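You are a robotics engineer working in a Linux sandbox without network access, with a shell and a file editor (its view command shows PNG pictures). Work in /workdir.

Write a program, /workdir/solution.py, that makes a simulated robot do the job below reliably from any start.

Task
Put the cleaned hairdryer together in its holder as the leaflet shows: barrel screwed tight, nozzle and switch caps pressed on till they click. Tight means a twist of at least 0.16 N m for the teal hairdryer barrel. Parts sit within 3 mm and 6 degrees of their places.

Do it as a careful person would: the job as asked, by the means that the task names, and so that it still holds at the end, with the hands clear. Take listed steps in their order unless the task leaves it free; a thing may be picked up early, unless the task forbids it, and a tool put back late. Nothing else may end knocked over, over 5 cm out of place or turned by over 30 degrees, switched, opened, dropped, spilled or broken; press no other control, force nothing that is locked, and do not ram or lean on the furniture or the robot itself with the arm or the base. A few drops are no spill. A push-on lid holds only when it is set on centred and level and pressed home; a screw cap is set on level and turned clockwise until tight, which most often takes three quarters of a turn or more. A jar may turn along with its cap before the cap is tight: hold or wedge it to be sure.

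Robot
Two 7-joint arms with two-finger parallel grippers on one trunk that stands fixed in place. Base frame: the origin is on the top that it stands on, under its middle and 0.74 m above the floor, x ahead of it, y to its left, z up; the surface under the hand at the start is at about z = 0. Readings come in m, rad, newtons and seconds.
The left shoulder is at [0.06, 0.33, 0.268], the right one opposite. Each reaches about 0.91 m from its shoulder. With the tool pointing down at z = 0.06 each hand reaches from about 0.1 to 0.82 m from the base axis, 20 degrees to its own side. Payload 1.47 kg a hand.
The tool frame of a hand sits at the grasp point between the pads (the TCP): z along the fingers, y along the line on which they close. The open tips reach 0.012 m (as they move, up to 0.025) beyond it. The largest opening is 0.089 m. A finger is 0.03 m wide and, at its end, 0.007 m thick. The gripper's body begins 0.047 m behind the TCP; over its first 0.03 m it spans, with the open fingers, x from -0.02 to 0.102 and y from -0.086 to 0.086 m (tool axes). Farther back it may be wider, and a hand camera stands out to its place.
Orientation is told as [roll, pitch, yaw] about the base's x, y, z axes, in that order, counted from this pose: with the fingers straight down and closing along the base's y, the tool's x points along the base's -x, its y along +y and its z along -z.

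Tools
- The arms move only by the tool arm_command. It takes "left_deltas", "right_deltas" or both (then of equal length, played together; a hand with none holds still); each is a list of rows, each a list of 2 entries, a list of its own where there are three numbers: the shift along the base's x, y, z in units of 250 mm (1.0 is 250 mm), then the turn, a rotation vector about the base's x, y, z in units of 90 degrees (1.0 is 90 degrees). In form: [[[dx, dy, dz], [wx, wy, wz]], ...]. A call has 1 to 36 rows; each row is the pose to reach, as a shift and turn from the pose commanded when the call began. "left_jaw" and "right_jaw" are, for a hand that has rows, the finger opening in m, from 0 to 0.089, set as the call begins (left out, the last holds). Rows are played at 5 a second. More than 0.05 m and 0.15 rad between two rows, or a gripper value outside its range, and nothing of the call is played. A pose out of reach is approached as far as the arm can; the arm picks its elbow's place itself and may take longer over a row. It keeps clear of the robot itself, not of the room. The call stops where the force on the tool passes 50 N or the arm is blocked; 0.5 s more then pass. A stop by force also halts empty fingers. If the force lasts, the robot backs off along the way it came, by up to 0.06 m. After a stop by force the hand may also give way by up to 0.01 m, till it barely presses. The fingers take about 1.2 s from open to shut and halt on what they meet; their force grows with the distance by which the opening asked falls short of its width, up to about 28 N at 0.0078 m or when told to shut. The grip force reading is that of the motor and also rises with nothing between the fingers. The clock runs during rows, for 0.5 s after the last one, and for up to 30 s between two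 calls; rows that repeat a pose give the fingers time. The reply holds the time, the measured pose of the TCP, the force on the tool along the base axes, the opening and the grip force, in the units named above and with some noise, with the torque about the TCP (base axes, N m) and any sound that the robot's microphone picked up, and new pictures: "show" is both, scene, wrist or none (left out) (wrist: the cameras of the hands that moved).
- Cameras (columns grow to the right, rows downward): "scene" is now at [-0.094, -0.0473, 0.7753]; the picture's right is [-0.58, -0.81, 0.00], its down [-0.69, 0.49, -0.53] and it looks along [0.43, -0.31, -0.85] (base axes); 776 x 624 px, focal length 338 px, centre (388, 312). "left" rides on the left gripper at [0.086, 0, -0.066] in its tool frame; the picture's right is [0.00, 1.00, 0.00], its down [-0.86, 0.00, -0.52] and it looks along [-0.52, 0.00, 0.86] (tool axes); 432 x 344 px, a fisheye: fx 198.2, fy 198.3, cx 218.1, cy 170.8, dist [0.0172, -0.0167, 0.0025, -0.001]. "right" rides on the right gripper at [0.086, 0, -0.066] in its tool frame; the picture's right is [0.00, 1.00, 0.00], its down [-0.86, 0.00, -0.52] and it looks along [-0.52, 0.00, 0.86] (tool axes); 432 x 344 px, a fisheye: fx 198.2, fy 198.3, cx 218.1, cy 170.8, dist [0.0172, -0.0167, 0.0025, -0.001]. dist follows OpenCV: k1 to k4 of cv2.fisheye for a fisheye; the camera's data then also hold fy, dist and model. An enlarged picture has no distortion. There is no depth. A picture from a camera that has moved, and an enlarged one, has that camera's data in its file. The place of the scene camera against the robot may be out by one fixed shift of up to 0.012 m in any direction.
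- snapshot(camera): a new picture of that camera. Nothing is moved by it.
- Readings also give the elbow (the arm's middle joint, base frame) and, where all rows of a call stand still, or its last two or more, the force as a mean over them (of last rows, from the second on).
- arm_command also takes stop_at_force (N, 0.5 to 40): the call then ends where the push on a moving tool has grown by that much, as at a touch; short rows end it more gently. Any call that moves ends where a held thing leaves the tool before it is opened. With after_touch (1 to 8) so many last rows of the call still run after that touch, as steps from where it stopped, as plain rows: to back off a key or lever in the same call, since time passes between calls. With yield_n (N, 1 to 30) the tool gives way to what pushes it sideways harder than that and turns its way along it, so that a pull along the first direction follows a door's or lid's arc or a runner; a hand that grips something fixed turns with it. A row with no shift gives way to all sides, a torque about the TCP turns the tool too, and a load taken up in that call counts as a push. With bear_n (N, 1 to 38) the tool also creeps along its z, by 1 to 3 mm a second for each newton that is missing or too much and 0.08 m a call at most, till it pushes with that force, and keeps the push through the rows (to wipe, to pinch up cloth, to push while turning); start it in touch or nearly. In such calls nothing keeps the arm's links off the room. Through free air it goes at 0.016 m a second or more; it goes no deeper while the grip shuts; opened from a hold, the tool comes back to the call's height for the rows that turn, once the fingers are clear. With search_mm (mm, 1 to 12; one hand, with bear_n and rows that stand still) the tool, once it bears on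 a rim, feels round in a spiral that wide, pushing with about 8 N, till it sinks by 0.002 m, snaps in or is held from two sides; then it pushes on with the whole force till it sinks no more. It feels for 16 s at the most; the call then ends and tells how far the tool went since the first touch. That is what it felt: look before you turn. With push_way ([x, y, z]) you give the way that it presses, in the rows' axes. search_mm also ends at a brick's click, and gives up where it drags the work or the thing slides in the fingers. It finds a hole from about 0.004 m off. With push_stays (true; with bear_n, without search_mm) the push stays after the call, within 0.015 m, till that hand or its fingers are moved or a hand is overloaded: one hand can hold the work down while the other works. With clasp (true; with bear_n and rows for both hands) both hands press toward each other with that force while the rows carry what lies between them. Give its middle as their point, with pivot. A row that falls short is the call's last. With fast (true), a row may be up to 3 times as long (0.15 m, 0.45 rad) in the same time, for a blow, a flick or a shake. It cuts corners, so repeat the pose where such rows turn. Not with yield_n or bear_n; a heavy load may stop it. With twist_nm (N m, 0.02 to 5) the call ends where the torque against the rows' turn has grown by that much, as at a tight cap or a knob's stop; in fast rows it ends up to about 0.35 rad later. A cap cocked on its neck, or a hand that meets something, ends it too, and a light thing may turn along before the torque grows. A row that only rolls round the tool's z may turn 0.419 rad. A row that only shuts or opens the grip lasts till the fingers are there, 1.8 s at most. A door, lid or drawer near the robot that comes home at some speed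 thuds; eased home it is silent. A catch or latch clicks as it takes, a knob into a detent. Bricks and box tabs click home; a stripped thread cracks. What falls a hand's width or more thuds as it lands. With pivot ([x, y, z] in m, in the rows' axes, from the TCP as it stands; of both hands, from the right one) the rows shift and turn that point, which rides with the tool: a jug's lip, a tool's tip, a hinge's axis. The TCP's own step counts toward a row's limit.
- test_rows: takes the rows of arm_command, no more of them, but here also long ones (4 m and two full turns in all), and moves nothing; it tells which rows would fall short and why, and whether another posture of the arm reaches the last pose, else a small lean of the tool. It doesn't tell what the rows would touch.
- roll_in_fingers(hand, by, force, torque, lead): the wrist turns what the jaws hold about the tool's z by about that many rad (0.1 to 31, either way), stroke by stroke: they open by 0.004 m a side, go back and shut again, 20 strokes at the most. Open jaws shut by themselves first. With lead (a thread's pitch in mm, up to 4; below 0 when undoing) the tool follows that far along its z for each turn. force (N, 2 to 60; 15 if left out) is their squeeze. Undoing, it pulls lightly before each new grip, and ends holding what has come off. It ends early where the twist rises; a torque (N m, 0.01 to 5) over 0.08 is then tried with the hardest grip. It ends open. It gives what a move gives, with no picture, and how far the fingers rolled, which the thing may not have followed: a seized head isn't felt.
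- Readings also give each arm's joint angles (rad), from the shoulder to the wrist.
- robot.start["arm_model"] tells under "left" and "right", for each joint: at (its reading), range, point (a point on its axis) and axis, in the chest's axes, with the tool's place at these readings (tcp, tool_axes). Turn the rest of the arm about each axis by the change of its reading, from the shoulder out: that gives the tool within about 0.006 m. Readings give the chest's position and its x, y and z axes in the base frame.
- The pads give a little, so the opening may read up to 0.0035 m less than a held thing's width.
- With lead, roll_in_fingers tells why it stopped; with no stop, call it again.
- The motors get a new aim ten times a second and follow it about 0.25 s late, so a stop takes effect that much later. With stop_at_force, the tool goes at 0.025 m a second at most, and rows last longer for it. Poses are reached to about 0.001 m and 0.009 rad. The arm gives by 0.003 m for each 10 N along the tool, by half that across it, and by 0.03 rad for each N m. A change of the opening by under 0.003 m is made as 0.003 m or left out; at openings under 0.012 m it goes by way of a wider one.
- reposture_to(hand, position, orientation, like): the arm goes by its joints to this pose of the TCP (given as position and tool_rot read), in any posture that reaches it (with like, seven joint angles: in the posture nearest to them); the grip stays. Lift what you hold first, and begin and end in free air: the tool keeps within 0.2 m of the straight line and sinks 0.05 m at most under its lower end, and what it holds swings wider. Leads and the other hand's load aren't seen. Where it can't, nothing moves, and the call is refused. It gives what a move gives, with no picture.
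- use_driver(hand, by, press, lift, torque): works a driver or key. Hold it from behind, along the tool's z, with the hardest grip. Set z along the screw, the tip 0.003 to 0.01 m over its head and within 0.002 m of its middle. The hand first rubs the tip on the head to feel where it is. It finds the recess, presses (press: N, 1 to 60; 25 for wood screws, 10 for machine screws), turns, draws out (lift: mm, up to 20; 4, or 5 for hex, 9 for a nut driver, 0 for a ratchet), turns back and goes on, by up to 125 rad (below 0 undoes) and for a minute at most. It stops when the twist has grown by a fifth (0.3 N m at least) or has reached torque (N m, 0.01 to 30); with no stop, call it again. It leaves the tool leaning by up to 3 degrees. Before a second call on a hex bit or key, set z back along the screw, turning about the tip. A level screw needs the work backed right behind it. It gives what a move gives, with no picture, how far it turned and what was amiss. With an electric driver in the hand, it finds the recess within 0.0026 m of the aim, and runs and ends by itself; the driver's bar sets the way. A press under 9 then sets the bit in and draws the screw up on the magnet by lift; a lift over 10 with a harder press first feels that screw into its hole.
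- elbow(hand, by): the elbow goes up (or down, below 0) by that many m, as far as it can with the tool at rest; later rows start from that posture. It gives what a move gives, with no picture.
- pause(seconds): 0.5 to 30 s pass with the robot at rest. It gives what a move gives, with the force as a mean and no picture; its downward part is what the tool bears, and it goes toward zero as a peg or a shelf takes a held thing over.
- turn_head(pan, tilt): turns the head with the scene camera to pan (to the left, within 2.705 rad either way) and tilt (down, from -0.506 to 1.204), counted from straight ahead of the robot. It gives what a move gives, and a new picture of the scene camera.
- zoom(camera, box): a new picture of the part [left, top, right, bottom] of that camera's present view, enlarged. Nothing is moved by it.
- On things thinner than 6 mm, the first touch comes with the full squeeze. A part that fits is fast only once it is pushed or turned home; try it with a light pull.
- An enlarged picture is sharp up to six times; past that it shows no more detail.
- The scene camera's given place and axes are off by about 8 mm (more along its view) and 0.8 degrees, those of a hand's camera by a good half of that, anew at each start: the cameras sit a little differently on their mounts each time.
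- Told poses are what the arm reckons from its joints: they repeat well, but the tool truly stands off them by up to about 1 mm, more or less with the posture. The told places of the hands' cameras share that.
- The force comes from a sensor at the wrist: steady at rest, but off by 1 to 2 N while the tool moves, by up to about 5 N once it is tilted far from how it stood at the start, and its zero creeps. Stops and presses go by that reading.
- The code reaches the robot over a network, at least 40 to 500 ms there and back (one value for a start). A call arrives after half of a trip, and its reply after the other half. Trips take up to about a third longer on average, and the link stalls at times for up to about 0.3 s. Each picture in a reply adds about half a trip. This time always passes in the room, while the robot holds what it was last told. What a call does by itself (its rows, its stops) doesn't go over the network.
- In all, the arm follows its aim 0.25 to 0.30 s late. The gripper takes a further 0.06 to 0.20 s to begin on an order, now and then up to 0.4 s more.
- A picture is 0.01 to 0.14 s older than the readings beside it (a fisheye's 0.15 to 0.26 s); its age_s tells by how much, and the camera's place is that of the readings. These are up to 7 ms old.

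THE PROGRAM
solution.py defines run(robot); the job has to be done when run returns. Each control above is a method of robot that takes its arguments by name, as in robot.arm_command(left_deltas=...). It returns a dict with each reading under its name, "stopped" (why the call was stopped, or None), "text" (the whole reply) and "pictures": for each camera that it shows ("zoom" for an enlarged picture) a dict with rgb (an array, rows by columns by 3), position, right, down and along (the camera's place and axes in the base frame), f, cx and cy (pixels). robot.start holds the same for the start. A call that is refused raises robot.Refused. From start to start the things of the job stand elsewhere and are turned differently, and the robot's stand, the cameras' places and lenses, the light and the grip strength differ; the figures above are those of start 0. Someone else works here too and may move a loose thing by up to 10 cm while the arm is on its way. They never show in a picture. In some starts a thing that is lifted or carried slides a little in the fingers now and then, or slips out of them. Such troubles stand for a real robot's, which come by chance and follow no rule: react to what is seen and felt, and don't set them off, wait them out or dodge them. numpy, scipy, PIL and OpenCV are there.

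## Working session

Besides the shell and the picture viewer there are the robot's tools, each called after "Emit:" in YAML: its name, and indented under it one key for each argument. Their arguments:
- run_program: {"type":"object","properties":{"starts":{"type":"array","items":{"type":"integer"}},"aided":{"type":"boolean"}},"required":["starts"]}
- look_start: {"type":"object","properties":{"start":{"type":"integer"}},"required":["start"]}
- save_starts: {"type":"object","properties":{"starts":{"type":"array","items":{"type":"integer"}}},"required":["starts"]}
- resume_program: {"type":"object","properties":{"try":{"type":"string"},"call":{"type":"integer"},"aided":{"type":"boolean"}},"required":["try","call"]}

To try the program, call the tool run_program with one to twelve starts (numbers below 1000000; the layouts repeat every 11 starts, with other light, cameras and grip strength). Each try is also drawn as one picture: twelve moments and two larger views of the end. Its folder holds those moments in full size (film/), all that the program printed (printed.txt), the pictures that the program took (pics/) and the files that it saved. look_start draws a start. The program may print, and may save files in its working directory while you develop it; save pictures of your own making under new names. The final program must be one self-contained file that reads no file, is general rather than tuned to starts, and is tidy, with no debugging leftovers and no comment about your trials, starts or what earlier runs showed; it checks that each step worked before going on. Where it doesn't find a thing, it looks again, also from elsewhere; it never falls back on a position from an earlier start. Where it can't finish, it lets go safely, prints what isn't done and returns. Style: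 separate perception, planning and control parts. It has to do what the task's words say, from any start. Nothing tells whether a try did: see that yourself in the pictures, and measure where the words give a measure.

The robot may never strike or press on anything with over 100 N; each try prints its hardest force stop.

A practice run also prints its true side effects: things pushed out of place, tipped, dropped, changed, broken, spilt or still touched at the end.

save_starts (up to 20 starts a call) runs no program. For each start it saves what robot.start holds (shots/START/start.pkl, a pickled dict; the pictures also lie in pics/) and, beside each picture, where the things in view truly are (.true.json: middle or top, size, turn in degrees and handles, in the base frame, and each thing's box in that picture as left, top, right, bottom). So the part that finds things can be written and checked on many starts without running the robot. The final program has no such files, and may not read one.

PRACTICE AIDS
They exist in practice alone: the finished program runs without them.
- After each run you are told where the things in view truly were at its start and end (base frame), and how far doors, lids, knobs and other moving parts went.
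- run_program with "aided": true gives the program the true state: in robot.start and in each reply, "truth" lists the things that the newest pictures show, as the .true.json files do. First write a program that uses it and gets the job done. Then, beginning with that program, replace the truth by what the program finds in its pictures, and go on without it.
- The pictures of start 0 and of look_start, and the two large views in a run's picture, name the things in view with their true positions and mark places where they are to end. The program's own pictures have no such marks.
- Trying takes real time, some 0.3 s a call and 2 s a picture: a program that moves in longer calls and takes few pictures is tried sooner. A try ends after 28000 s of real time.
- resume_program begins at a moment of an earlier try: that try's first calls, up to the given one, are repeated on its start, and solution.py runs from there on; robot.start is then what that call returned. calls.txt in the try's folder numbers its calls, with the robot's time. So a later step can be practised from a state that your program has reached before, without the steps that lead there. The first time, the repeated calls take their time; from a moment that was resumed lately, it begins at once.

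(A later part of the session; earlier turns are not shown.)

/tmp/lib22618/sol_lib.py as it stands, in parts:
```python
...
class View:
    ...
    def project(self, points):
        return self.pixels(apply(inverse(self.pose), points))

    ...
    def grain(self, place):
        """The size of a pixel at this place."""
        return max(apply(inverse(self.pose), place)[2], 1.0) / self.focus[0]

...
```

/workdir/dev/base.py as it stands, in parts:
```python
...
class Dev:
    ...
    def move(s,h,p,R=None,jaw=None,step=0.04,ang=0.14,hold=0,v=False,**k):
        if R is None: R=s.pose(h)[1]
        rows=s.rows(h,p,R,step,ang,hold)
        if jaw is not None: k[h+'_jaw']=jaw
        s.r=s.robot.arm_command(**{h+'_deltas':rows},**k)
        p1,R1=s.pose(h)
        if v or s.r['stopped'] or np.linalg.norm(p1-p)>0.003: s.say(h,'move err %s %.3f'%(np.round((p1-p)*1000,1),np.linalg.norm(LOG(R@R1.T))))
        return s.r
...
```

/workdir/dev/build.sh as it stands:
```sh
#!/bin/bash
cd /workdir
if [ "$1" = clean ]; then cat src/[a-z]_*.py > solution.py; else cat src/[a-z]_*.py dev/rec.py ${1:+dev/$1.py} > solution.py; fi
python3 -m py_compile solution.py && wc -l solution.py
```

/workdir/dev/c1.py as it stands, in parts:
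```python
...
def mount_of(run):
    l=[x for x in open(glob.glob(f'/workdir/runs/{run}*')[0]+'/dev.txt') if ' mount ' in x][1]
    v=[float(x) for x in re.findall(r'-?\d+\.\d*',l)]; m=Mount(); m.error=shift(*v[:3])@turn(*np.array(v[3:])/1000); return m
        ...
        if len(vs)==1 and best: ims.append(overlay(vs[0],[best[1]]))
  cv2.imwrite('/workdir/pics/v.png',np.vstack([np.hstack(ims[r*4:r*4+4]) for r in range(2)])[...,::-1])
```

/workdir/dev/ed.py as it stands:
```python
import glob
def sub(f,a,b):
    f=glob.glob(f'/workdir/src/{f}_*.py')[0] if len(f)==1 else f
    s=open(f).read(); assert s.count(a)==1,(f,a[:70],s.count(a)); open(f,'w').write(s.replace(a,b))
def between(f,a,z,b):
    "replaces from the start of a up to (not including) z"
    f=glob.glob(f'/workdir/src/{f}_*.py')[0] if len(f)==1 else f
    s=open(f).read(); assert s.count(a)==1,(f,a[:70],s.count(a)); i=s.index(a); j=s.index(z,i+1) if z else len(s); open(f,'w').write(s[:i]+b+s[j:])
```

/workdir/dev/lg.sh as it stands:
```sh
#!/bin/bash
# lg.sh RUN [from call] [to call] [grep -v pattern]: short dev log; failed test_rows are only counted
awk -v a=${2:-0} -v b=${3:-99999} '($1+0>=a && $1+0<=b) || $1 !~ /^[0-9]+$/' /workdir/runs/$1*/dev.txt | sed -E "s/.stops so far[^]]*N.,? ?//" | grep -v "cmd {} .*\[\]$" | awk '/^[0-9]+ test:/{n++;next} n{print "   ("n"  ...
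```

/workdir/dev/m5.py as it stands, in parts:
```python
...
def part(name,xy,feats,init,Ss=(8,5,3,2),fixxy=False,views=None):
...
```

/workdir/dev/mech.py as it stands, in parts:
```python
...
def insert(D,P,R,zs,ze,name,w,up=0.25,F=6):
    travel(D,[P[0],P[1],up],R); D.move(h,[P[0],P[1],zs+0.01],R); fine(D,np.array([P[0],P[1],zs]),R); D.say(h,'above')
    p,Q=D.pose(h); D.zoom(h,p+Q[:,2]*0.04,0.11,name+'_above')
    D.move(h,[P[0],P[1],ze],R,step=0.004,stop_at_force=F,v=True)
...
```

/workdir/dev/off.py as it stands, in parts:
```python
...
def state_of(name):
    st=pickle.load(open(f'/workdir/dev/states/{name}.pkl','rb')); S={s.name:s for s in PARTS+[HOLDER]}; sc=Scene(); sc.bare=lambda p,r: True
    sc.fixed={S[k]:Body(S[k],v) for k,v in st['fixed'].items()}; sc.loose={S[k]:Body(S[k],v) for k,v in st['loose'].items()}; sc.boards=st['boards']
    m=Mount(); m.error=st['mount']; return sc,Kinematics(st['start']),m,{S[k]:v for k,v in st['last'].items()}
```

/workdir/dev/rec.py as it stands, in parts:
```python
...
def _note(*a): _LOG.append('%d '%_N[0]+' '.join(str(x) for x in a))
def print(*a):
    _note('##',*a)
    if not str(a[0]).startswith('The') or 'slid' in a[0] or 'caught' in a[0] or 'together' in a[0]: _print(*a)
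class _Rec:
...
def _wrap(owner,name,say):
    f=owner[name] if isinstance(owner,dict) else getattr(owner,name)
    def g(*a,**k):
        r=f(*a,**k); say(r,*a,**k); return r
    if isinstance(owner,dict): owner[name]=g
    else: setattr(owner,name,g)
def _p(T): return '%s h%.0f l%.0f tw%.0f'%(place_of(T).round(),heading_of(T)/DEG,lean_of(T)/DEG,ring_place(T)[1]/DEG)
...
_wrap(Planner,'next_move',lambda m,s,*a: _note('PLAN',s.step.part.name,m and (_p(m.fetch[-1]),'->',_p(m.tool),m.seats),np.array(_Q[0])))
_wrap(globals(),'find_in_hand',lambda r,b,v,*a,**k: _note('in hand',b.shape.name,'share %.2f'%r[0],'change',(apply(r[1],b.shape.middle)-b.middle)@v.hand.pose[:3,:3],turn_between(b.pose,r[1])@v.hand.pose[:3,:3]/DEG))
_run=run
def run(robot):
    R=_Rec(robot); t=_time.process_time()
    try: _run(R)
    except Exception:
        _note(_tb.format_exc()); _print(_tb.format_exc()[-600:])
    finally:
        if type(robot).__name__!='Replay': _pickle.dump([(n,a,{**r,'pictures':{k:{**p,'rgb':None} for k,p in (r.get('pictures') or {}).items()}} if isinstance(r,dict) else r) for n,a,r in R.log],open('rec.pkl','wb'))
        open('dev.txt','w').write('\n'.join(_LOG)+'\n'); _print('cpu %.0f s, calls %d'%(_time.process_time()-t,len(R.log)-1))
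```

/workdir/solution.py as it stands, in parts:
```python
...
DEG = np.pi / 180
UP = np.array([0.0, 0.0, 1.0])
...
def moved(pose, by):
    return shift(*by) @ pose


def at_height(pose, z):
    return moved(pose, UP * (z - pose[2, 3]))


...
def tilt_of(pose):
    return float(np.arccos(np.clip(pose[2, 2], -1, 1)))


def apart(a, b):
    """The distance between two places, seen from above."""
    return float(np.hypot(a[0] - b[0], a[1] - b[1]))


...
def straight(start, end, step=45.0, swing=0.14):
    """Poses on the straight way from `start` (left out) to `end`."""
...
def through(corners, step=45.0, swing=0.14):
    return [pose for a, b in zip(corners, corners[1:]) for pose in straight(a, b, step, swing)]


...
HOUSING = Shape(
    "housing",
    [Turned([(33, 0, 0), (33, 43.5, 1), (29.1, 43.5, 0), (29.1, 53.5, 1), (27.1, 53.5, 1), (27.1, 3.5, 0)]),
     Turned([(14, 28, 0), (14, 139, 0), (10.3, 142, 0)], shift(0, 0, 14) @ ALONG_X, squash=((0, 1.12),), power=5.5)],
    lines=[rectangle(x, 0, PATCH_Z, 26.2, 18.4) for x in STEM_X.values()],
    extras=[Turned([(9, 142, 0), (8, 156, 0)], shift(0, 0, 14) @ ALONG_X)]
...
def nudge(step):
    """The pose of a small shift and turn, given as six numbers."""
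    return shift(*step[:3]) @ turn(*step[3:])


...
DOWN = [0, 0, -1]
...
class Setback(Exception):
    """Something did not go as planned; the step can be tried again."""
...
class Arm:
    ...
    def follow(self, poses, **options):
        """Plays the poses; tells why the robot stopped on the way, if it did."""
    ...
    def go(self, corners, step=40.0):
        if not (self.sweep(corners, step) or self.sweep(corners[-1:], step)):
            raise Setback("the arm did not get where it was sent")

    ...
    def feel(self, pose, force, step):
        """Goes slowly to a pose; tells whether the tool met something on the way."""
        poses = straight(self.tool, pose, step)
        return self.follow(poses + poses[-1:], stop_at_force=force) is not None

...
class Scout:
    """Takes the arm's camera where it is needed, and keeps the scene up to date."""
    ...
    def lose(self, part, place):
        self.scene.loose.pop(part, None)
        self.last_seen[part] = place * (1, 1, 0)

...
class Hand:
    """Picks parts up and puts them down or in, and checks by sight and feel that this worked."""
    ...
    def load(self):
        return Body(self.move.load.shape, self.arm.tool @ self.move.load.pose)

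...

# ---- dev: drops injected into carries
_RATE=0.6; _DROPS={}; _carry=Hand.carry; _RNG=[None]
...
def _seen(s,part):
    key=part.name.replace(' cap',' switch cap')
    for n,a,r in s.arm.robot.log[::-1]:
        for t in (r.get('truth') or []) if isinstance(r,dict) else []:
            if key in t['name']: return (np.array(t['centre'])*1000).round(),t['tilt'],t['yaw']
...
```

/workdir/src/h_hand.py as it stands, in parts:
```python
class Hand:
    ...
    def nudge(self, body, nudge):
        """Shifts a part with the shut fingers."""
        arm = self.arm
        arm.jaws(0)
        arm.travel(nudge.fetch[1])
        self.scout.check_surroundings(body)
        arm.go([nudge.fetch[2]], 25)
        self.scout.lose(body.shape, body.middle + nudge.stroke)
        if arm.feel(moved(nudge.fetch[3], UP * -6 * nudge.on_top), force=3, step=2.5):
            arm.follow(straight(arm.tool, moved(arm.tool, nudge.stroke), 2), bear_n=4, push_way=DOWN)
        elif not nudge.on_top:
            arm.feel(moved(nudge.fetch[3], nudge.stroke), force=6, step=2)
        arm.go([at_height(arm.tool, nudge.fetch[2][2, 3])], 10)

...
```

```bash
cd /workdir/dev; cat > /tmp/e.py <<'E'
import sys; sys.path.insert(0,'/workdir/dev')
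from ed import *
between('h','''        if arm.feel(moved(nudge.fetch[3], UP * -6''','''        arm.go([at_height(arm.tool, nudge.fetch[2]''','''        if arm.feel(moved(nudge.fetch[3], UP * -6 * nudge.on_top), force=3, step=2.5) == nudge.on_top:
            manner = dict(bear_n=4, push_way=DOWN) if nudge.on_top else dict(stop_at_force=6)
            arm.follow(straight(arm.tool, moved(arm.tool, nudge.stroke), 2), **manner)
''')
sub('/workdir/dev/rec.py',"_wrap(globals(),'find_in_hand'","""_wrap(Planner,'nudge',lambda m,s: _note('NUDGE',s.step.part.name,m and (_p(m.fetch[-1]),m.stroke.round(),m.on_top)))
_wrap(Scene,'find_perched',lambda r,s,p,*a: _note('PERCHED',p.name,r))
_wrap(globals(),'find_in_hand'""")
sub('/workdir/dev/rec.py',"""    if not str(a[0]).startswith('The') or""","""    if 'injected' in a[0]: return
    if not str(a[0]).startswith('The') or 'shift it' in a[0] or 'fallen' in a[0] or""")
E
python3 /tmp/e.py; cat > inject.py <<'E'

# ---- dev: drops injected into carries
_RATE=0.5; _DROPS={}; _carry=Hand.carry; _RNG=[None]; _AT=['']
def _i(a): return ','.join('%d'%round(x) for x in a)
def _drop_carry(s):
    arm=s.arm; part=s.move.load.shape
    if _RNG[0] is None: _RNG[0]=np.random.default_rng(int(arm.robot.start['pictures']['right']['rgb'].sum())+_SALT)
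    if _DROPS.get(part,0)>=1 or _RNG[0].random()>_RATE: return _carry(s)
    _DROPS[part]=_DROPS.get(part,0)+1
    tool,way=arm.tool,s.move.carry
    poses=through([tool]+straight(tool,at_height(tool,way[0][2,3]),12)+way[1:],25)
    k=int(_RNG[0].integers(7,23)); poses+=poses[-1:]*30
    arm.follow(poses[:k]); arm.holds=False; at=s.load.middle
    arm.follow(through([arm.tool]+poses[k:k+3],25),right_jaw=min(s.move.grip.width+22,89)/1000)
    arm.follow([arm.tool]*2)
    _AT[0]='drop %s'%_i(at); _note('INJECT',part.name,k,len(poses)-30,at.round())
    s.scout.lose(part,s.load.middle); s.move=None
    raise Setback('injected')
Hand.carry=_drop_carry
_locate=Scout.locate
def _seen(s,part):
    key=part.name.replace(' cap',' switch cap')
    for n,a,r in s.arm.robot.log[::-1]:
        for t in (r.get('truth') or []) if isinstance(r,dict) else []:
            if key in t['name']: return np.array(t['centre'])*1000,t['tilt']
def _locate2(s,step):
    try: _locate(s,step)
    finally:
        b=s.scene.loose.get(step.part) or s.scene.fixed.get(step.part); t=_seen(s,step.part)
        ok=b and t and apart(b.middle,t[0])<(8 if step.part is not HOUSING else 12) and abs(tilt_of(b.pose)/DEG-t[1])<8
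        m=[_N[0],step.part.name,_AT[0],'>',b and _i([*b.middle,tilt_of(b.pose)/DEG])]+([] if ok else ['TRUTH',t and _i([*t[0],t[1]])]); _note('LOCATED',*m); _print(*m); _AT[0]=''
Scout.locate=_locate2
_SALT=0
E
cd ..; dev/build.sh inject; python3 -m pyflakes solution.py 2>&1 | head
```

```text
2135 solution.py
python3.13: No module named pyflakes
```

Emit:
run_program:
  starts: [46,47,48,49,50,51]
  aided: true

```text
start 46: the program ran to its end; ended at 336 s after 179 calls; force stops 0; side effects: none; picture: runs/029_start46/film.png
truly, at the start (base frame, m): teal hairdryer housing middle [0.138, -0.192, 0.027], turned 156.0 degrees; white lint filter middle [0.416, -0.086, 0.011], turned 64.0 degrees; hairdryer fan motor middle [0.201, -0.063, 0.033], turned -71.0 degrees; copper heater coil middle [0.43, 0.015, 0.034], turned -116.0 degrees; beige mica sleeve middle [0.377, -0.494, 0.046], turned 55.0 degrees; steel front grille middle [0.428, -0.354, 0.008], turned -32.0 degrees; teal hairdryer barrel middle [0.29, -0.461, 0.053], turned -103.0 degrees; black hairdryer nozzle middle [0.224, -0.35, 0.031], turned 174.0 degrees; red switch cap middle [0.16, 0.061, 0.007], turned 63.0 degrees; blue switch cap middle [0.278, -0.043, 0.007], turned -51.0 degrees; leaflet middle [0.592, -0.22, 0.133], turned -90.0 degrees; pink gift box lid flap middle [0.315, 0.123, 0.002], turned to 0.0 degrees (shut 90.0, open 0.0); empty tissue box middle [0.71, -0.2, 0.441], turned 94.0 degrees; desk bell button middle [0.7, 0.15, 0.463], slid to -0.0 (shut 0.0, open 0.006); pink gift box left lid wing middle [0.421, 0.221, 0.002], turned to 0.0 degrees (shut 90.0, open 0.0); snake plant middle [0.7, -0.57, 0.575], turned 90.0 degrees
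truly, at the end (base frame, m): teal hairdryer housing middle [0.219, -0.134, 0.031], turned -146.0 degrees; white lint filter middle [0.416, -0.086, 0.011], turned 64.0 degrees; hairdryer fan motor middle [0.201, -0.063, 0.033], turned -71.0 degrees; copper heater coil middle [0.43, 0.015, 0.034], turned -116.0 degrees; beige mica sleeve middle [0.377, -0.494, 0.046], turned 55.0 degrees; steel front grille middle [0.428, -0.354, 0.008], turned -32.0 degrees; teal hairdryer barrel middle [0.29, -0.461, 0.053], turned -103.0 degrees; black hairdryer nozzle middle [0.224, -0.35, 0.031], turned 174.0 degrees; red switch cap middle [0.16, 0.061, 0.007], turned 63.0 degrees; blue switch cap middle [0.278, -0.043, 0.007], turned -51.0 degrees; pink gift box right side middle [0.199, 0.442, 0.002], turned to 0.0 degrees (shut 90.0, open 0.0); pink gift box wall top middle [0.315, 0.581, 0.002], turned to -0.0 degrees (shut 90.0, open 0.0); pink gift box inner wall middle [0.315, 0.608, 0.002], turned to -0.0 degrees (shut 90.0, open 0.0); pink gift box front wall middle [0.315, 0.553, 0.002], turned to -0.0 degrees (shut 90.0, open 0.0); pink gift box middle [0.315, 0.442, 0.002], turned -180.0 degrees; pink gift box right back ear middle [0.199, 0.331, 0.002], turned to 0.0 degrees (shut 90.0, open 0.0)
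truly, parts that move: pink gift box lid flap turns from 90 (shut) to 0 (open) degrees: 0 at the start, 0 to 0 on the way, 0 at the end; desk bell button slides from 0 (shut) to 6 (open) mm: -0 at the start, -0 to -0 on the way, -0 at the end; pink gift box left lid wing turns from 90 (shut) to 0 (open) degrees: 0 at the start, 0 to 0 on the way, 0 at the end; pink gift box right side turns from 90 (shut) to 0 (open) degrees: 0 at the start, 0 to 0 on the way, 0 at the end; pink gift box wall top turns from 90 (shut) to 0 (open) degrees: -0 at the start, -0 to -0 on the way, -0 at the end; pink gift box inner wall turns from 90 (shut) to 0 (open) degrees: -0 at the start, -0 to -0 on the way, -0 at the end; pink gift box front wall turns from 90 (shut) to 0 (open) degrees: -0 at the start, -0 to -0 on the way, -0 at the end; pink gift box right back ear turns from 90 (shut) to 0 (open) degrees: 0 at the start, 0 to 0 on the way, 0 at the end
177 housing drop 213,-161,76 > None TRUTH 219,-134,31,12
Stopped: the housing is nowhere to be seen.
Not done: housing, filter, motor, coil, sleeve, barrel, grille, nozzle, red cap, blue cap.
cpu 130 s, calls 179

start 47: the program ran to its end; ended at 1017 s after 487 calls; force stops 0; side effects: none; picture: runs/029_start47/film.png
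truly, at the start (base frame, m): teal hairdryer housing middle [0.217, -0.373, 0.027], turned -88.0 degrees; white lint filter middle [0.252, -0.11, 0.011], turned -8.0 degrees; hairdryer fan motor middle [0.42, -0.255, 0.033], turned 130.0 degrees; copper heater coil middle [0.331, -0.216, 0.034], turned 13.0 degrees; beige mica sleeve middle [0.39, -0.631, 0.046], turned -179.0 degrees; steel front grille middle [0.429, -0.338, 0.008], turned -158.0 degrees; teal hairdryer barrel middle [0.246, -0.638, 0.028], turned -145.0 degrees; black hairdryer nozzle middle [0.079, -0.449, 0.031], turned -129.0 degrees; red switch cap middle [0.157, -0.224, 0.007], turned -13.0 degrees; blue switch cap middle [0.271, -0.2, 0.007], turned 26.0 degrees; pink gift box left lid wing middle [0.421, 0.071, 0.002], turned to 0.0 degrees (shut 90.0, open 0.0); pink gift box lid flap middle [0.315, -0.027, 0.002], turned to 0.0 degrees (shut 90.0, open 0.0); pink gift box lid middle [0.315, 0.074, 0.002], turned to 0.0 degrees (shut 90.0, open 0.0); pink gift box left back ear middle [0.431, 0.181, 0.002], turned to 0.0 degrees (shut 90.0, open 0.0); leaflet middle [0.584, -0.311, 0.133], turned -91.0 degrees; pink gift box back wall middle [0.315, 0.18, 0.002], turned to -0.0 degrees (shut 90.0, open 0.0)
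truly, at the end (base frame, m): teal hairdryer housing middle [0.334, -0.401, 0.039], turned -90.0 degrees; white lint filter middle [0.335, -0.339, 0.026], turned -49.0 degrees; hairdryer fan motor middle [0.335, -0.339, 0.053], turned 131.0 degrees; copper heater coil middle [0.335, -0.339, 0.106], turned -31.0 degrees; beige mica sleeve middle [0.335, -0.339, 0.095], turned -134.0 degrees; steel front grille middle [0.339, -0.34, 0.167], turned -163.0 degrees; teal hairdryer barrel middle [0.334, -0.34, 0.109], turned -123.0 degrees; black hairdryer nozzle middle [0.079, -0.449, 0.031], turned -129.0 degrees; red switch cap middle [0.157, -0.224, 0.007], turned -13.0 degrees; blue switch cap middle [0.271, -0.2, 0.007], turned 26.0 degrees; pink gift box right front ear middle [0.199, 0.404, 0.002], turned to -0.0 degrees (shut 90.0, open 0.0); pink gift box inner wall middle [0.315, 0.458, 0.002], turned to -0.0 degrees (shut 90.0, open 0.0); pink gift box wall top middle [0.315, 0.431, 0.002], turned to -0.0 degrees (shut 90.0, open 0.0); pink gift box front wall middle [0.315, 0.403, 0.002], turned to -0.0 degrees (shut 90.0, open 0.0); pink gift box right side middle [0.199, 0.292, 0.002], turned to 0.0 degrees (shut 90.0, open 0.0)
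truly, parts that move: pink gift box left lid wing turns from 90 (shut) to 0 (open) degrees: 0 at the start, 0 to 0 on the way, 0 at the end; pink gift box lid flap turns from 90 (shut) to 0 (open) degrees: 0 at the start, 0 to 0 on the way, 0 at the end; pink gift box lid turns from 90 (shut) to 0 (open) degrees: 0 at the start, 0 to 0 on the way, 0 at the end; pink gift box left back ear turns from 90 (shut) to 0 (open) degrees: 0 at the start, 0 to 0 on the way, 0 at the end; pink gift box back wall turns from 90 (shut) to 0 (open) degrees: -0 at the start, -0 to -0 on the way, -0 at the end; pink gift box right front ear turns from 90 (shut) to 0 (open) degrees: -0 at the start, -0 to -0 on the way, -0 at the end; pink gift box inner wall turns from 90 (shut) to 0 (open) degrees: -0 at the start, -0 to -0 on the way, -0 at the end; pink gift box wall top turns from 90 (shut) to 0 (open) degrees: -0 at the start, -0 to -0 on the way, -0 at the end
181 coil drop 335,-340,135 > 336,-339,106,0
The coil has fallen into its place.
260 barrel drop 349,-178,76 > 295,-170,29,96
The barrel has slid by 2.1 mm and 0 degrees in the fingers.
485 grille drop 352,-338,190 > None TRUTH 339,-340,167,42
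Stopped: the grille is nowhere to be seen.
Not done: grille, nozzle, red cap, blue cap.
cpu 316 s, calls 487

start 48: the program ran to its end; ended at 1159 s after 628 calls; force stops 0; side effects: none; picture: runs/029_start48/film.png
truly, at the start (base frame, m): teal hairdryer housing middle [0.143, -0.129, 0.027], turned 65.0 degrees; white lint filter middle [0.207, -0.344, 0.011], turned 46.0 degrees; hairdryer fan motor middle [0.301, -0.159, 0.033], turned -18.0 degrees; copper heater coil middle [0.414, -0.052, 0.034], turned -32.0 degrees; beige mica sleeve middle [0.436, -0.597, 0.046], turned 105.0 degrees; steel front grille middle [0.204, -0.427, 0.008], turned -172.0 degrees; teal hairdryer barrel middle [0.445, -0.214, 0.029], turned 78.0 degrees; black hairdryer nozzle middle [0.346, -0.535, 0.031], turned -60.0 degrees; red switch cap middle [0.356, -0.038, 0.007], turned -63.0 degrees; blue switch cap middle [0.405, -0.155, 0.007], turned 178.0 degrees; pink gift box left lid wing middle [0.421, 0.121, 0.002], turned to 0.0 degrees (shut 90.0, open 0.0); pink gift box lid flap middle [0.315, 0.023, 0.002], turned to 0.0 degrees (shut 90.0, open 0.0); pink gift box lid middle [0.315, 0.124, 0.002], turned to 0.0 degrees (shut 90.0, open 0.0); empty tissue box middle [0.71, -0.3, 0.441], turned 94.0 degrees; leaflet middle [0.592, -0.32, 0.133], turned -90.0 degrees; pink gift box left back ear middle [0.431, 0.231, 0.002], turned to 0.0 degrees (shut 90.0, open 0.0)
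truly, at the end (base frame, m): teal hairdryer housing middle [0.335, -0.353, 0.039], turned -90.0 degrees; white lint filter middle [0.335, -0.291, 0.026], turned 116.0 degrees; hairdryer fan motor middle [0.336, -0.291, 0.053], turned -32.0 degrees; copper heater coil middle [0.336, -0.291, 0.106], turned 30.0 degrees; beige mica sleeve middle [0.336, -0.292, 0.095], turned 149.0 degrees; steel front grille middle [0.323, -0.511, 0.008], turned -122.0 degrees; teal hairdryer barrel middle [0.335, -0.292, 0.109], turned -72.0 degrees; black hairdryer nozzle middle [0.356, -0.545, 0.031], turned -61.0 degrees; red switch cap middle [0.356, -0.038, 0.007], turned -63.0 degrees; blue switch cap middle [0.405, -0.155, 0.007], turned 178.0 degrees; pink gift box right front ear middle [0.199, 0.454, 0.002], turned to 0.0 degrees (shut 90.0, open 0.0); pink gift box inner wall middle [0.315, 0.508, 0.002], turned to -0.0 degrees (shut 90.0, open 0.0); pink gift box wall top middle [0.315, 0.481, 0.002], turned to -0.0 degrees (shut 90.0, open 0.0); pink gift box front wall middle [0.315, 0.453, 0.002], turned to 0.0 degrees (shut 90.0, open 0.0); pink gift box right side middle [0.199, 0.342, 0.002], turned to 0.0 degrees (shut 90.0, open 0.0); pink gift box middle [0.315, 0.342, 0.002], turned 180.0 degrees
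truly, parts that move: pink gift box left lid wing turns from 90 (shut) to 0 (open) degrees: 0 at the start, 0 to 0 on the way, 0 at the end; pink gift box lid flap turns from 90 (shut) to 0 (open) degrees: 0 at the start, 0 to 0.1 on the way, 0.1 at the end; pink gift box lid turns from 90 (shut) to 0 (open) degrees: 0 at the start, 0 to 0 on the way, -0 at the end; pink gift box left back ear turns from 90 (shut) to 0 (open) degrees: 0 at the start, 0 to 0 on the way, 0 at the end; pink gift box right front ear turns from 90 (shut) to 0 (open) degrees: -0 at the start, -0 to -0 on the way, 0 at the end; pink gift box inner wall turns from 90 (shut) to 0 (open) degrees: -0 at the start, -0 to -0 on the way, -0 at the end; pink gift box wall top turns from 90 (shut) to 0 (open) degrees: -0 at the start, -0 to -0 on the way, -0 at the end; pink gift box front wall turns from 90 (shut) to 0 (open) degrees: -0 at the start, -0 to -0 on the way, 0 at the end
75 housing drop 182,-97,72 > 187,-90,27,0
Setback: the housing is not where it was.
95 housing  > 130,-32,27,0
157 filter drop 220,-598,44 > 210,-587,10,0
253 coil drop 339,-231,134 > 348,-172,34,0
338 barrel drop 342,-163,147 > 271,-19,29,96
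450 grille drop 277,-484,51 > 324,-508,8,0 TRUTH 323,-511,8,180
Setback: moved from its place: nozzle.
Setback: the grille is not where it was.
495 grille  > 323,-511,8,0 TRUTH 323,-511,8,180
Setback: the grille is not where it was.
626 grille  > None TRUTH 323,-511,8,180
Stopped: the grille is nowhere to be seen.
Not done: grille, nozzle, red cap, blue cap.
cpu 247 s, calls 628

start 49: the program ran to its end; ended at 1436 s after 862 calls; force stops 0; side effects: none; picture: runs/029_start49/film.png
truly, at the start (base frame, m): teal hairdryer housing middle [0.193, -0.263, 0.027], turned 87.0 degrees; white lint filter middle [0.489, -0.045, 0.011], turned -92.0 degrees; hairdryer fan motor middle [0.296, -0.153, 0.033], turned 97.0 degrees; copper heater coil middle [0.232, -0.091, 0.034], turned -90.0 degrees; beige mica sleeve middle [0.429, -0.39, 0.046], turned -73.0 degrees; steel front grille middle [0.433, -0.315, 0.008], turned -33.0 degrees; teal hairdryer barrel middle [0.344, -0.574, 0.028], turned -179.0 degrees; black hairdryer nozzle middle [0.537, -0.601, 0.031], turned -36.0 degrees; red switch cap middle [0.367, -0.138, 0.007], turned 13.0 degrees; blue switch cap middle [0.189, -0.434, 0.007], turned 91.0 degrees; pink gift box lid flap middle [0.315, 0.023, 0.002], turned to 0.0 degrees (shut 90.0, open 0.0); pink gift box left lid wing middle [0.421, 0.121, 0.002], turned to 0.0 degrees (shut 90.0, open 0.0); pink gift box lid middle [0.315, 0.124, 0.002], turned to 0.0 degrees (shut 90.0, open 0.0); desk bell middle [0.7, 0.05, 0.428], turned 90.0 degrees; leaflet middle [0.592, -0.32, 0.133], turned -90.0 degrees; desk bell button middle [0.7, 0.05, 0.463], slid to -0.0 (shut 0.0, open 0.006)
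truly, at the end (base frame, m): teal hairdryer housing middle [0.335, -0.35, 0.039], turned -90.0 degrees; white lint filter middle [0.336, -0.288, 0.026], turned -82.0 degrees; hairdryer fan motor middle [0.335, -0.289, 0.053], turned 82.0 degrees; copper heater coil middle [0.336, -0.289, 0.106], turned -90.0 degrees; beige mica sleeve middle [0.336, -0.288, 0.095], turned -58.0 degrees; steel front grille middle [0.336, -0.289, 0.162], turned -18.0 degrees; teal hairdryer barrel middle [0.335, -0.289, 0.109], turned -12.0 degrees; black hairdryer nozzle middle [0.335, -0.289, 0.177], turned -91.0 degrees; red switch cap middle [0.335, -0.351, 0.05], turned 63.0 degrees; blue switch cap middle [0.335, -0.387, 0.05], turned -137.0 degrees; pink gift box inner wall middle [0.315, 0.508, 0.002], turned to -0.0 degrees (shut 90.0, open 0.0); pink gift box wall top middle [0.315, 0.481, 0.002], turned to -0.0 degrees (shut 90.0, open 0.0); pink gift box front wall middle [0.315, 0.453, 0.002], turned to -0.0 degrees (shut 90.0, open 0.0); pink gift box right side middle [0.199, 0.342, 0.002], turned to 0.0 degrees (shut 90.0, open 0.0); pink gift box middle [0.315, 0.342, 0.002], turned -180.0 degrees; pink gift box left front ear middle [0.431, 0.454, 0.002], turned to -0.0 degrees (shut 90.0, open 0.0)
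truly, parts that move: pink gift box lid flap turns from 90 (shut) to 0 (open) degrees: 0 at the start, 0 to 0 on the way, 0 at the end; pink gift box left lid wing turns from 90 (shut) to 0 (open) degrees: 0 at the start, 0 to 0 on the way, 0 at the end; pink gift box lid turns from 90 (shut) to 0 (open) degrees: 0 at the start, 0 to 0 on the way, 0 at the end; desk bell button slides from 0 (shut) to 6 (open) mm: -0 at the start, -0 to -0 on the way, -0 at the end; pink gift box right front ear turns from 90 (shut) to 0 (open) degrees: -0 at the start, -0 to -0 on the way, -0 at the end; pink gift box inner wall turns from 90 (shut) to 0 (open) degrees: -0 at the start, -0 to -0 on the way, -0 at the end; pink gift box wall top turns from 90 (shut) to 0 (open) degrees: -0 at the start, -0 to -0 on the way, -0 at the end; pink gift box front wall turns from 90 (shut) to 0 (open) degrees: -0 at the start, -0 to -0 on the way, -0 at the end
96 housing drop 249,-504,81 > 253,-514,27,0
Setback: moved from its place: barrel.
Setback: the filter is not where it was.
166 filter  > 406,-84,10,0
207 filter drop 334,-178,97 > 338,-194,10,0
The sleeve has caught 39.0 mm too high.
The fingers can't get round the barrel, so they shift it first.
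346 barrel  > 456,-551,29,96
376 barrel drop 456,-552,102 > 415,-512,29,96
The barrel has caught 2.8 mm too high.
559 nozzle drop 291,-496,74 > 311,-495,31,0
Setback: the red cap is not where it was.
620 red cap  > 366,-137,7,0
650 red cap drop 373,-188,173 > 332,-185,7,0 TRUTH 333,-186,8,88
Setback: the fingers closed to 19 mm, not on the red cap.
678 red cap  > 332,-185,8,90
732 red cap  > 209,-668,7,0
794 blue cap drop 275,-489,33 > 313,-494,8,90
827 blue cap  > 210,-667,7,0
The hairdryer is put together.
cpu 126 s, calls 862

start 50: the program ran to its end; ended at 1360 s after 759 calls; force stops 1, the hardest at 52 N; side effects: none; picture: runs/029_start50/film.png
truly, at the start (base frame, m): teal hairdryer housing middle [0.183, -0.494, 0.027], turned -121.0 degrees; white lint filter middle [0.424, -0.205, 0.011], turned 93.0 degrees; hairdryer fan motor middle [0.364, -0.277, 0.033], turned 99.0 degrees; copper heater coil middle [0.132, -0.175, 0.034], turned 47.0 degrees; beige mica sleeve middle [0.438, -0.705, 0.046], turned -28.0 degrees; steel front grille middle [0.447, -0.382, 0.008], turned 92.0 degrees; teal hairdryer barrel middle [0.417, -0.581, 0.028], turned 96.0 degrees; black hairdryer nozzle middle [0.36, -0.7, 0.031], turned -179.0 degrees; red switch cap middle [0.436, -0.105, 0.007], turned 135.0 degrees; blue switch cap middle [0.513, -0.169, 0.007], turned -166.0 degrees; pink gift box left lid wing middle [0.421, 0.021, 0.002], turned to 0.0 degrees (shut 90.0, open 0.0); pink gift box lid flap middle [0.315, -0.077, 0.002], turned to 0.0 degrees (shut 90.0, open 0.0); pink gift box lid middle [0.315, 0.024, 0.002], turned to 0.0 degrees (shut 90.0, open 0.0); pink gift box left back ear middle [0.431, 0.131, 0.002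], turned to 0.0 degrees (shut 90.0, open 0.0); desk bell middle [0.7, -0.05, 0.428], turned 90.0 degrees; pink gift box back wall middle [0.315, 0.13, 0.002], turned to -0.0 degrees (shut 90.0, open 0.0)
truly, at the end (base frame, m): teal hairdryer housing middle [0.334, -0.45, 0.039], turned -90.0 degrees; white lint filter middle [0.334, -0.39, 0.026], turned 34.0 degrees; hairdryer fan motor middle [0.334, -0.39, 0.053], turned 135.0 degrees; steel front grille middle [0.335, -0.39, 0.162], turned 122.0 degrees; teal hairdryer barrel middle [0.334, -0.389, 0.109], turned -83.0 degrees; black hairdryer nozzle middle [0.334, -0.389, 0.177], turned -89.0 degrees; red switch cap middle [0.347, -0.46, 0.05], turned 16.0 degrees; blue switch cap middle [0.513, -0.169, 0.007], turned -166.0 degrees; pink gift box right front ear middle [0.199, 0.354, 0.002], turned to -0.0 degrees (shut 90.0, open 0.0); pink gift box inner wall middle [0.315, 0.408, 0.002], turned to -0.0 degrees (shut 90.0, open 0.0); pink gift box wall top middle [0.315, 0.381, 0.002], turned to -0.0 degrees (shut 90.0, open 0.0); pink gift box front wall middle [0.315, 0.353, 0.002], turned to -0.0 degrees (shut 90.0, open 0.0)
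truly, parts that move: pink gift box left lid wing turns from 90 (shut) to 0 (open) degrees: 0 at the start, 0 to 0 on the way, 0 at the end; pink gift box lid flap turns from 90 (shut) to 0 (open) degrees: 0 at the start, 0 to 0 on the way, 0 at the end; pink gift box lid turns from 90 (shut) to 0 (open) degrees: 0 at the start, 0 to 0 on the way, 0 at the end; pink gift box left back ear turns from 90 (shut) to 0 (open) degrees: 0 at the start, 0 to 0 on the way, 0 at the end; pink gift box back wall turns from 90 (shut) to 0 (open) degrees: -0 at the start, -0 to -0 on the way, -0 at the end; pink gift box right front ear turns from 90 (shut) to 0 (open) degrees: -0 at the start, -0 to -0 on the way, -0 at the end; pink gift box inner wall turns from 90 (shut) to 0 (open) degrees: -0 at the start, -0 to -0 on the way, -0 at the end; pink gift box wall top turns from 90 (shut) to 0 (open) degrees: -0 at the start, -0 to -0 on the way, -0 at the end
The housing has caught 16.8 mm too high.
114 filter drop 389,-216,89 > 389,-221,10,0
172 motor drop 335,-393,114 > 333,-380,86,32
259 sleeve drop 421,-690,130 > 338,-634,21,90
The fingers can't get round the sleeve, so they shift it first.
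281 sleeve  > 312,-617,21,90
Setback: the fingers met something on their way to the sleeve.
The sleeve has caught 35.5 mm too high.
Setback: the barrel has shifted.
The barrel has caught 34.9 mm too high.
The barrel has caught 4.5 mm too high.
The barrel has slid by 3.3 mm and 7 degrees in the fingers.
549 nozzle drop 322,-475,208 > 160,-393,20,118
583 nozzle  > 185,-638,31,0
648 red cap drop 365,-231,74 > 419,-154,7,0 TRUTH 419,-155,8,98
The red cap has slid by 2.6 mm and 17 degrees in the fingers.
Setback: the red cap no longer sits well in the fingers.
The red cap has slid by 0.3 mm and 23 degrees in the fingers.
Setback: the red cap no longer sits well in the fingers.
Setback: moved from its place: red cap.
The red cap has slid by 3.5 mm and 10 degrees in the fingers.
The red cap has caught 6.9 mm too high.
Setback: the red cap did not click.
Stopped: there is no room to set the red cap down.
Not done: red cap, blue cap.
cpu 159 s, calls 759

start 51: the program ran to its end; ended at 1656 s after 825 calls; force stops 0; side effects: none; picture: runs/029_start51/film.png
truly, at the start (base frame, m): teal hairdryer housing middle [0.173, -0.171, 0.027], turned -169.0 degrees; white lint filter middle [0.409, -0.142, 0.011], turned -59.0 degrees; hairdryer fan motor middle [0.207, -0.28, 0.033], turned 138.0 degrees; copper heater coil middle [0.319, -0.176, 0.034], turned -39.0 degrees; beige mica sleeve middle [0.336, -0.554, 0.046], turned 162.0 degrees; steel front grille middle [0.433, -0.306, 0.008], turned -29.0 degrees; teal hairdryer barrel middle [0.203, -0.567, 0.028], turned 91.0 degrees; black hairdryer nozzle middle [0.242, -0.477, 0.031], turned 95.0 degrees; red switch cap middle [0.424, -0.217, 0.007], turned 106.0 degrees; blue switch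 cap middle [0.403, -0.037, 0.007], turned -102.0 degrees; pink gift box lid flap middle [0.315, 0.023, 0.002], turned to 0.0 degrees (shut 90.0, open 0.0); pink gift box left lid wing middle [0.421, 0.121, 0.002], turned to 0.0 degrees (shut 90.0, open 0.0); leaflet middle [0.587, -0.29, 0.133], turned -91.0 degrees; pink gift box lid middle [0.315, 0.124, 0.002], turned to 0.0 degrees (shut 90.0, open 0.0); desk bell middle [0.7, 0.05, 0.428], turned 90.0 degrees; desk bell button middle [0.7, 0.05, 0.463], slid to -0.0 (shut 0.0, open 0.006)
truly, at the end (base frame, m): teal hairdryer housing middle [0.335, -0.35, 0.039], turned -90.0 degrees; white lint filter middle [0.336, -0.289, 0.026], turned -104.0 degrees; hairdryer fan motor middle [0.336, -0.287, 0.053], turned 158.0 degrees; copper heater coil middle [0.336, -0.288, 0.106], turned -26.0 degrees; beige mica sleeve middle [0.336, -0.288, 0.095], turned -138.0 degrees; steel front grille middle [0.336, -0.288, 0.162], turned -55.0 degrees; teal hairdryer barrel middle [0.335, -0.289, 0.109], turned 159.0 degrees; black hairdryer nozzle middle [0.335, -0.289, 0.177], turned 91.0 degrees; red switch cap middle [0.335, -0.351, 0.05], turned -27.0 degrees; blue switch cap middle [0.335, -0.387, 0.05], turned 170.0 degrees; pink gift box inner wall middle [0.315, 0.508, 0.002], turned to -0.0 degrees (shut 90.0, open 0.0); pink gift box wall top middle [0.315, 0.481, 0.002], turned to -0.0 degrees (shut 90.0, open 0.0); pink gift box front wall middle [0.315, 0.453, 0.002], turned to -0.0 degrees (shut 90.0, open 0.0); pink gift box right side middle [0.199, 0.342, 0.002], turned to 0.0 degrees (shut 90.0, open 0.0); pink gift box middle [0.315, 0.342, 0.002], turned -180.0 degrees; pink gift box left front ear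 middle [0.431, 0.454, 0.002], turned to -0.0 degrees (shut 90.0, open 0.0)
truly, parts that move: pink gift box lid flap turns from 90 (shut) to 0 (open) degrees: 0 at the start, 0 to 0 on the way, 0 at the end; pink gift box left lid wing turns from 90 (shut) to 0 (open) degrees: 0 at the start, 0 to 0 on the way, 0 at the end; pink gift box lid turns from 90 (shut) to 0 (open) degrees: 0 at the start, 0 to 0 on the way, 0 at the end; desk bell button slides from 0 (shut) to 6 (open) mm: -0 at the start, -0 to -0 on the way, -0 at the end; pink gift box right front ear turns from 90 (shut) to 0 (open) degrees: -0 at the start, -0 to -0 on the way, -0 at the end; pink gift box inner wall turns from 90 (shut) to 0 (open) degrees: -0 at the start, -0 to -0 on the way, -0 at the end; pink gift box wall top turns from 90 (shut) to 0 (open) degrees: -0 at the start, -0 to -0 on the way, -0 at the end; pink gift box front wall turns from 90 (shut) to 0 (open) degrees: -0 at the start, -0 to -0 on the way, -0 at the end
75 housing drop 172,-171,108 > 193,-170,27,0
174 motor drop 336,-289,113 > 336,-289,54,0
The motor has fallen into its place.
215 coil drop 336,-290,133 > 336,-288,106,0
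The coil has fallen into its place.
The barrel has slid by 0.8 mm and 3 degrees in the fingers.
The barrel has caught 3.3 mm too high.
Setback: the part has slipped out of the fingers.
374 grille  > 410,-254,8,0
The fingers can't get round the grille, so they shift it first.
401 grille  > 451,-254,8,0
431 grille drop 429,-258,169 > 471,-222,8,0
The fingers can't get round the grille, so they shift it first.
453 grille  > 443,-193,8,0
506 nozzle drop 294,-450,99 > 290,-492,20,118
The nozzle has slid by 26.9 mm and 16 degrees in the fingers.
538 nozzle  > 123,-704,20,118
The nozzle has slid by 0.2 mm and 4 degrees in the fingers.
592 nozzle  > 207,-669,31,0
Setback: the part has slipped out of the fingers.
621 nozzle  > 239,-533,20,118
663 nozzle  > 259,-645,31,0
Setback: the part has slipped out of the fingers.
756 blue cap  > 229,-80,8,90 TRUTH 229,-82,8,98
789 blue cap  > 290,-91,7,0
The hairdryer is put together.
cpu 278 s, calls 825
```

```bash
cd /workdir/dev; ./lg.sh 029_start46 60 180 'cmd' | cut -c1-150 | head -50; cat tr.py; python3 tr.py 029_start46 housing 50 100 | tail -8; ls ../runs/029_start46/pics | sed -n 25,45p
```

```text
63 laid housing 1 [137.67 -191.82 26.75] tilt 0 share 0.90 c 0.51
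68 INJECT housing 15 30 [213. -161. 76.]
68 ## Setback: injected.
75 laid housing 3 [218.41 -135.46 26.75] tilt 0 share 0.67 c 0.45
75 NOT FOUND housing
75 laid housing 3 [333.72 -110.02 36.34] tilt 10 share 0.51 c 0.21
75 laid housing 3 [333.81 -105.37 39.63] tilt 5 share 0.51 c 0.19
75 laid housing 3 [331.91 -110.58 31.34] tilt 1 share 0.50 c 0.16
75 laid housing 3 [221.71 -139.44 30.32] tilt 3 share 0.57 c 0.23
75 laid housing 3 [278.35 -160.75 44.27] tilt 13 share 0.58 c 0.16
75 laid housing 3 [331.4 -91.28 39.55] tilt 12 share 0.66 c 0.16
75 laid housing 3 [331.35 -90.82 39.47] tilt 12 share 0.66 c 0.16
75 laid housing 3 [288.27 -40.99 35.] tilt 3 share 0.47 c 0.18
75 laid housing 3 [296.94 -156.61 52.44] tilt 17 share 0.56 c 0.17
75 laid housing 3 [286.5 -36.09 44.93] tilt 28 share 0.37 c 0.15
75 PERCHED housing False
113 laid housing 15 [218.37 -134.08 26.75] tilt 0 share 0.70 c 0.46
120 laid housing 3 [219.04 -134.67 26.75] tilt 0 share 0.67 c 0.47
120 NOT FOUND housing
120 laid housing 3 [326.93 -125.27 43.91] tilt 10 share 0.54 c 0.19
120 laid housing 3 [328.78 -117.48 37.71] tilt 4 share 0.51 c 0.16
120 laid housing 3 [334.3 -109.43 34.76] tilt 11 share 0.53 c 0.18
120 laid housing 3 [305.03 -148.28 57.58] tilt 33 share 0.48 c 0.10
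120 laid housing 3 [312.51 -147.7 58.09] tilt 21 share 0.48 c 0.17
120 laid housing 3 [328.92 -120.58 42.06] tilt 13 share 0.52 c 0.18
120 laid housing 3 [331.38 -89.78 39.34] tilt 12 share 0.68 c 0.18
120 laid housing 3 [331.01 -89.18 38.79] tilt 14 share 0.58 c 0.17
120 laid housing 3 [306.26 -148.99 55.21] tilt 20 share 0.60 c 0.15
120 laid housing 3 [331.34 -89.46 39.26] tilt 12 share 0.68 c 0.18
120 PERCHED housing False
120 laid housing 15 [218.37 -134.08 26.75] tilt 0 share 0.70 c 0.46
126 laid housing 3 [218.44 -134.85 26.75] tilt 0 share 0.69 c 0.49
126 NOT FOUND housing
126 laid housing 3 [328.4 -121.14 42.1] tilt 13 share 0.52 c 0.15
126 laid housing 3 [327.38 -119.47 35.12] tilt 4 share 0.54 c 0.17
126 laid housing 3 [326.35 -125.29 43.38] tilt 10 share 0.55 c 0.17
126 laid housing 3 [332.9 -109.97 30.47] tilt 9 share 0.52 c 0.18
126 laid housing 3 [305.2 -147.79 58.67] tilt 34 share 0.47 c 0.11
126 laid housing 3 [331.02 -90.62 39.08] tilt 12 share 0.68 c 0.19
126 laid housing 3 [312.1 -147.32 57.53] tilt 21 share 0.47 c 0.14
126 laid housing 3 [330.84 -89.35 38.85] tilt 12 share 0.68 c 0.18
126 laid housing 3 [278.71 -160.55 44.91] tilt 13 share 0.66 c 0.15
126 laid housing 3 [330.84 -89.46 38.84] tilt 12 share 0.69 c 0.18
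126 PERCHED housing False
126 laid housing 15 [218.37 -134.08 26.75] tilt 0 share 0.70 c 0.46
126 NOT FOUND housing
138 laid housing 6 [217.77 -134.77 26.75] tilt 0 share 0.69 c 0.57
138 NOT FOUND housing
138 laid housing 6 [218.53 -137.57 29.03] tilt 5 share 0.61 c 0.39
138 laid housing 6 [223.69 -55.04 37.65] tilt 3 share 0.55 c 0.18
import pickle,sys,glob,numpy as np
L=pickle.load(open(glob.glob(f'/workdir/runs/{sys.argv[1]}*')[0]+'/rec.pkl','rb')); last=None; key=sys.argv[2]
for i,(n,a,r) in enumerate(L):
    if not isinstance(r,dict): continue
    if 'right_position' in r: p=(np.array(r['right_position'])*1000).round(1); tm=r['time']
    if int(sys.argv[3])<=i<=int(sys.argv[4]) and r.get('pictures'):
        for t in r.get('truth') or []:
            if key in t['name'] and t!=last: last=t; print(i,tm,p,(np.array(t['centre'])*1000).round(),'yaw',t['yaw'],'tilt',t['tilt'],t['foot_top_z'])
51 81.6 [ 336.  -190.3  140.1] [ 138. -192.   27.] yaw 156.0 tilt 0 [0.0, 0.054]
65 133.1 [ 198.  -214.5   49.2] [ 138. -193.   27.] yaw 156.0 tilt 0 [0.0, 0.054]
71 145.4 [ 332.5 -206.   269.6] [ 219. -134.   31.] yaw -146.0 tilt 12 [-0.004, 0.066]
025_zoom.json
025_zoom.png
026_right.json
026_right.png
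029_zoom.json
029_zoom.png
030_right.json
030_right.png
032_zoom.json
032_zoom.png
033_right.json
033_right.png
036_zoom.json
036_zoom.png
037_right.json
037_right.png
039_zoom.json
039_zoom.png
040_right.json
040_right.png
043_zoom.json
```

```bash
cd /workdir/dev; cat > sh.py <<'E'
# sh.py RUN name size idx... : crops round the true place of a thing -> pics/v.png
from c1 import *
run,name,size=sys.argv[1],sys.argv[2],float(sys.argv[3]); L,V,T=load(run,mount_of(run)); ims=[]
for i in map(int,sys.argv[4:]):
    v=V[i]; t=[t for t in v.truth or [] if name in t['name']]
    if not t: print('no',i); continue
    c=np.array(t[0]['centre'])*1000; u=v.project(c); n=int(size/v.grain(c)); im=cv2.getRectSubPix(v.rgb,(n,n),(float(u[0]),float(u[1]))); im=cv2.resize(im,(300,300),interpolation=cv2.INTER_CUBIC)
    cv2.putText(im,'%d t%d'%(i,t[0]['tilt']),(3,14),0,0.5,(255,0,0),1); ims.append(im)
while len(ims)%4: ims.append(ims[0]*0)
cv2.imwrite('/workdir/pics/v.png',np.vstack([np.hstack(ims[r:r+4]) for r in range(0,len(ims),4)])[...,::-1])
E
cat > zl.py <<'E'
import pickle,sys,glob
L=pickle.load(open(glob.glob(f'/workdir/runs/{sys.argv[1]}*')[0]+'/rec.pkl','rb')); print(*[i for i in range(int(sys.argv[2]),min(int(sys.argv[3])+1,len(L))) if L[i][0]=='zoom'])
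E
python3 sh.py 029_start46 housing 220 $(python3 zl.py 029_start46 69 76) 132
```

```text
(no output)
```

View /workdir/pics/v.png

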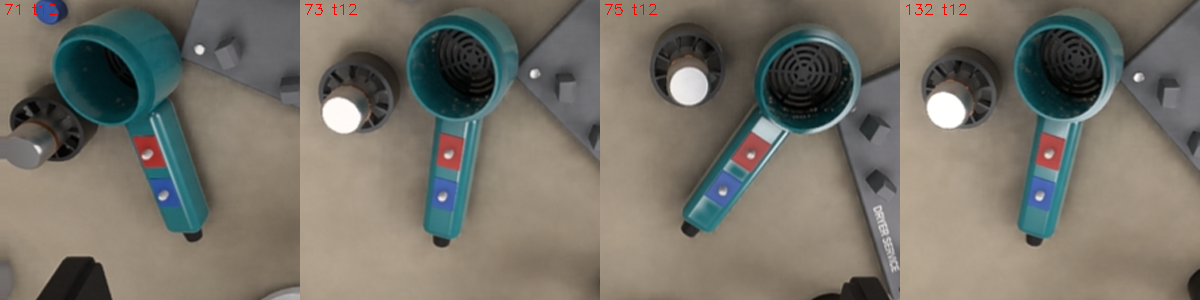

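```bash
cd /workdir/dev; ./lg.sh 029_start47 340 400 'cmd' | cut -c1-150 | grep -n -A40 INJECT | head -40; python3 zl.py 029_start47 340 400;  python3 zl.py 029_start48 440 500; ./lg.sh 029_start48 440 500 cmd | cut -c1-150
```

```text
7:357 INJECT grille 18 21 [352. -338. 190.]
8-357 ## Setback: injected.
9-370 laid grille 6 [495.4 -286.05 22.1] tilt 90 share 0.56 c 0.59
10-370 laid grille 6 [501.71 -156.21 22.1] tilt 90 share 0.57 c 0.56
11-370 laid grille 6 [490.23 -434.82 22.1] tilt 90 share 0.59 c 0.37
12-370 NOT FOUND grille
13-370 laid grille 6 [383.63 -332.14 32.88] tilt 86 share 0.62 c 0.40
14-370 laid grille 6 [385.57 -463.69 33.47] tilt 85 share 0.57 c 0.51
15-370 laid grille 6 [321.35 -451.94 57.83] tilt 74 share 0.68 c 0.47
16-370 PERCHED grille False
17-381 laid grille 4 [334.82 -339.29 161.97] tilt 0 share 0.33 c 0.39
340 346 348 352 354 360 362 364 366 368 370 375 377 379 381 384 386 388 390 392 394 396 398
440 442 444 446 448 450 456 458 460 462 464 466 468 474 476 480 485 487 489 491 493 495
450 laid grille 6 [324.49 -508.06 7.7] tilt 0 share 0.75 c 0.64
450 laid grille 6 [320.8 -500.93 22.1] tilt 90 share 0.58 c 0.18
450 laid grille 6 [323.5 -506.21 7.7] tilt 180 share 0.58 c 0.44
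450 LOCATED 450 grille drop 277-48451 > 324-50880 TRUTH 323-5118180
453 PLAN grille ([324. -508. 31.] h-45 l-0 tw-11 -> [335. -292. 186.] h15 l-0 tw7 True) [-0.78 -0.51 0.01 2.4 0.01 1.25 0.]
468 laid nozzle 6 [355.56 -544.82 31.] tilt 0 share 0.89 c 0.77
468 laid nozzle 6 [355.45 -544.64 31.] tilt 0 share 0.89 c 0.74
468 ## Setback: moved from its place: nozzle.
471 PLAN grille ([324. -508. 31.] h-75 l-0 tw-41 -> [335. -292. 186.] h15 l0 tw7 True) [-0.93 -0.5 -0.04 2.39 -0.02 1.25 0.01]
476 laid grille 1 [326.25 -509.76 7.7] tilt 0 share 0.45 c 0.40
480 laid grille 1 [325.42 -509.44 7.7] tilt 0 share 0.30 c 0.39
482 ## Setback: the grille is not where it was.
495 laid grille 6 [322.68 -510.95 7.7] tilt 0 share 0.85 c 0.62
495 laid grille 6 [324.23 -507.93 7.7] tilt 0 share 0.77 c 0.54
495 laid grille 6 [318.16 -510.5 7.7] tilt 0 share 0.77 c 0.54
495 laid grille 6 [330.32 -505.16 22.1] tilt 90 share 0.63 c 0.18
495 laid grille 6 [321.58 -514.31 22.1] tilt 90 share 0.71 c 0.23
495 laid grille 6 [325.35 -511.79 22.1] tilt 90 share 0.65 c 0.19
495 laid grille 6 [322.48 -510.9 7.7] tilt 180 share 0.79 c 0.46
495 laid grille 6 [323.56 -512.56 7.7] tilt 180 share 0.80 c 0.45
495 laid grille 6 [320.19 -509.38 7.7] tilt 180 share 0.75 c 0.47
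495 LOCATED 495 grille > 323-51180 TRUTH 323-5118180
498 PLAN grille ([325. -512. 31.] h-30 l15 tw4 -> [338. -291. 186.] h15 l15 tw6 True) [-0.99 -0.5 0.04 2.39 0.02 1.25 -0.02]
```

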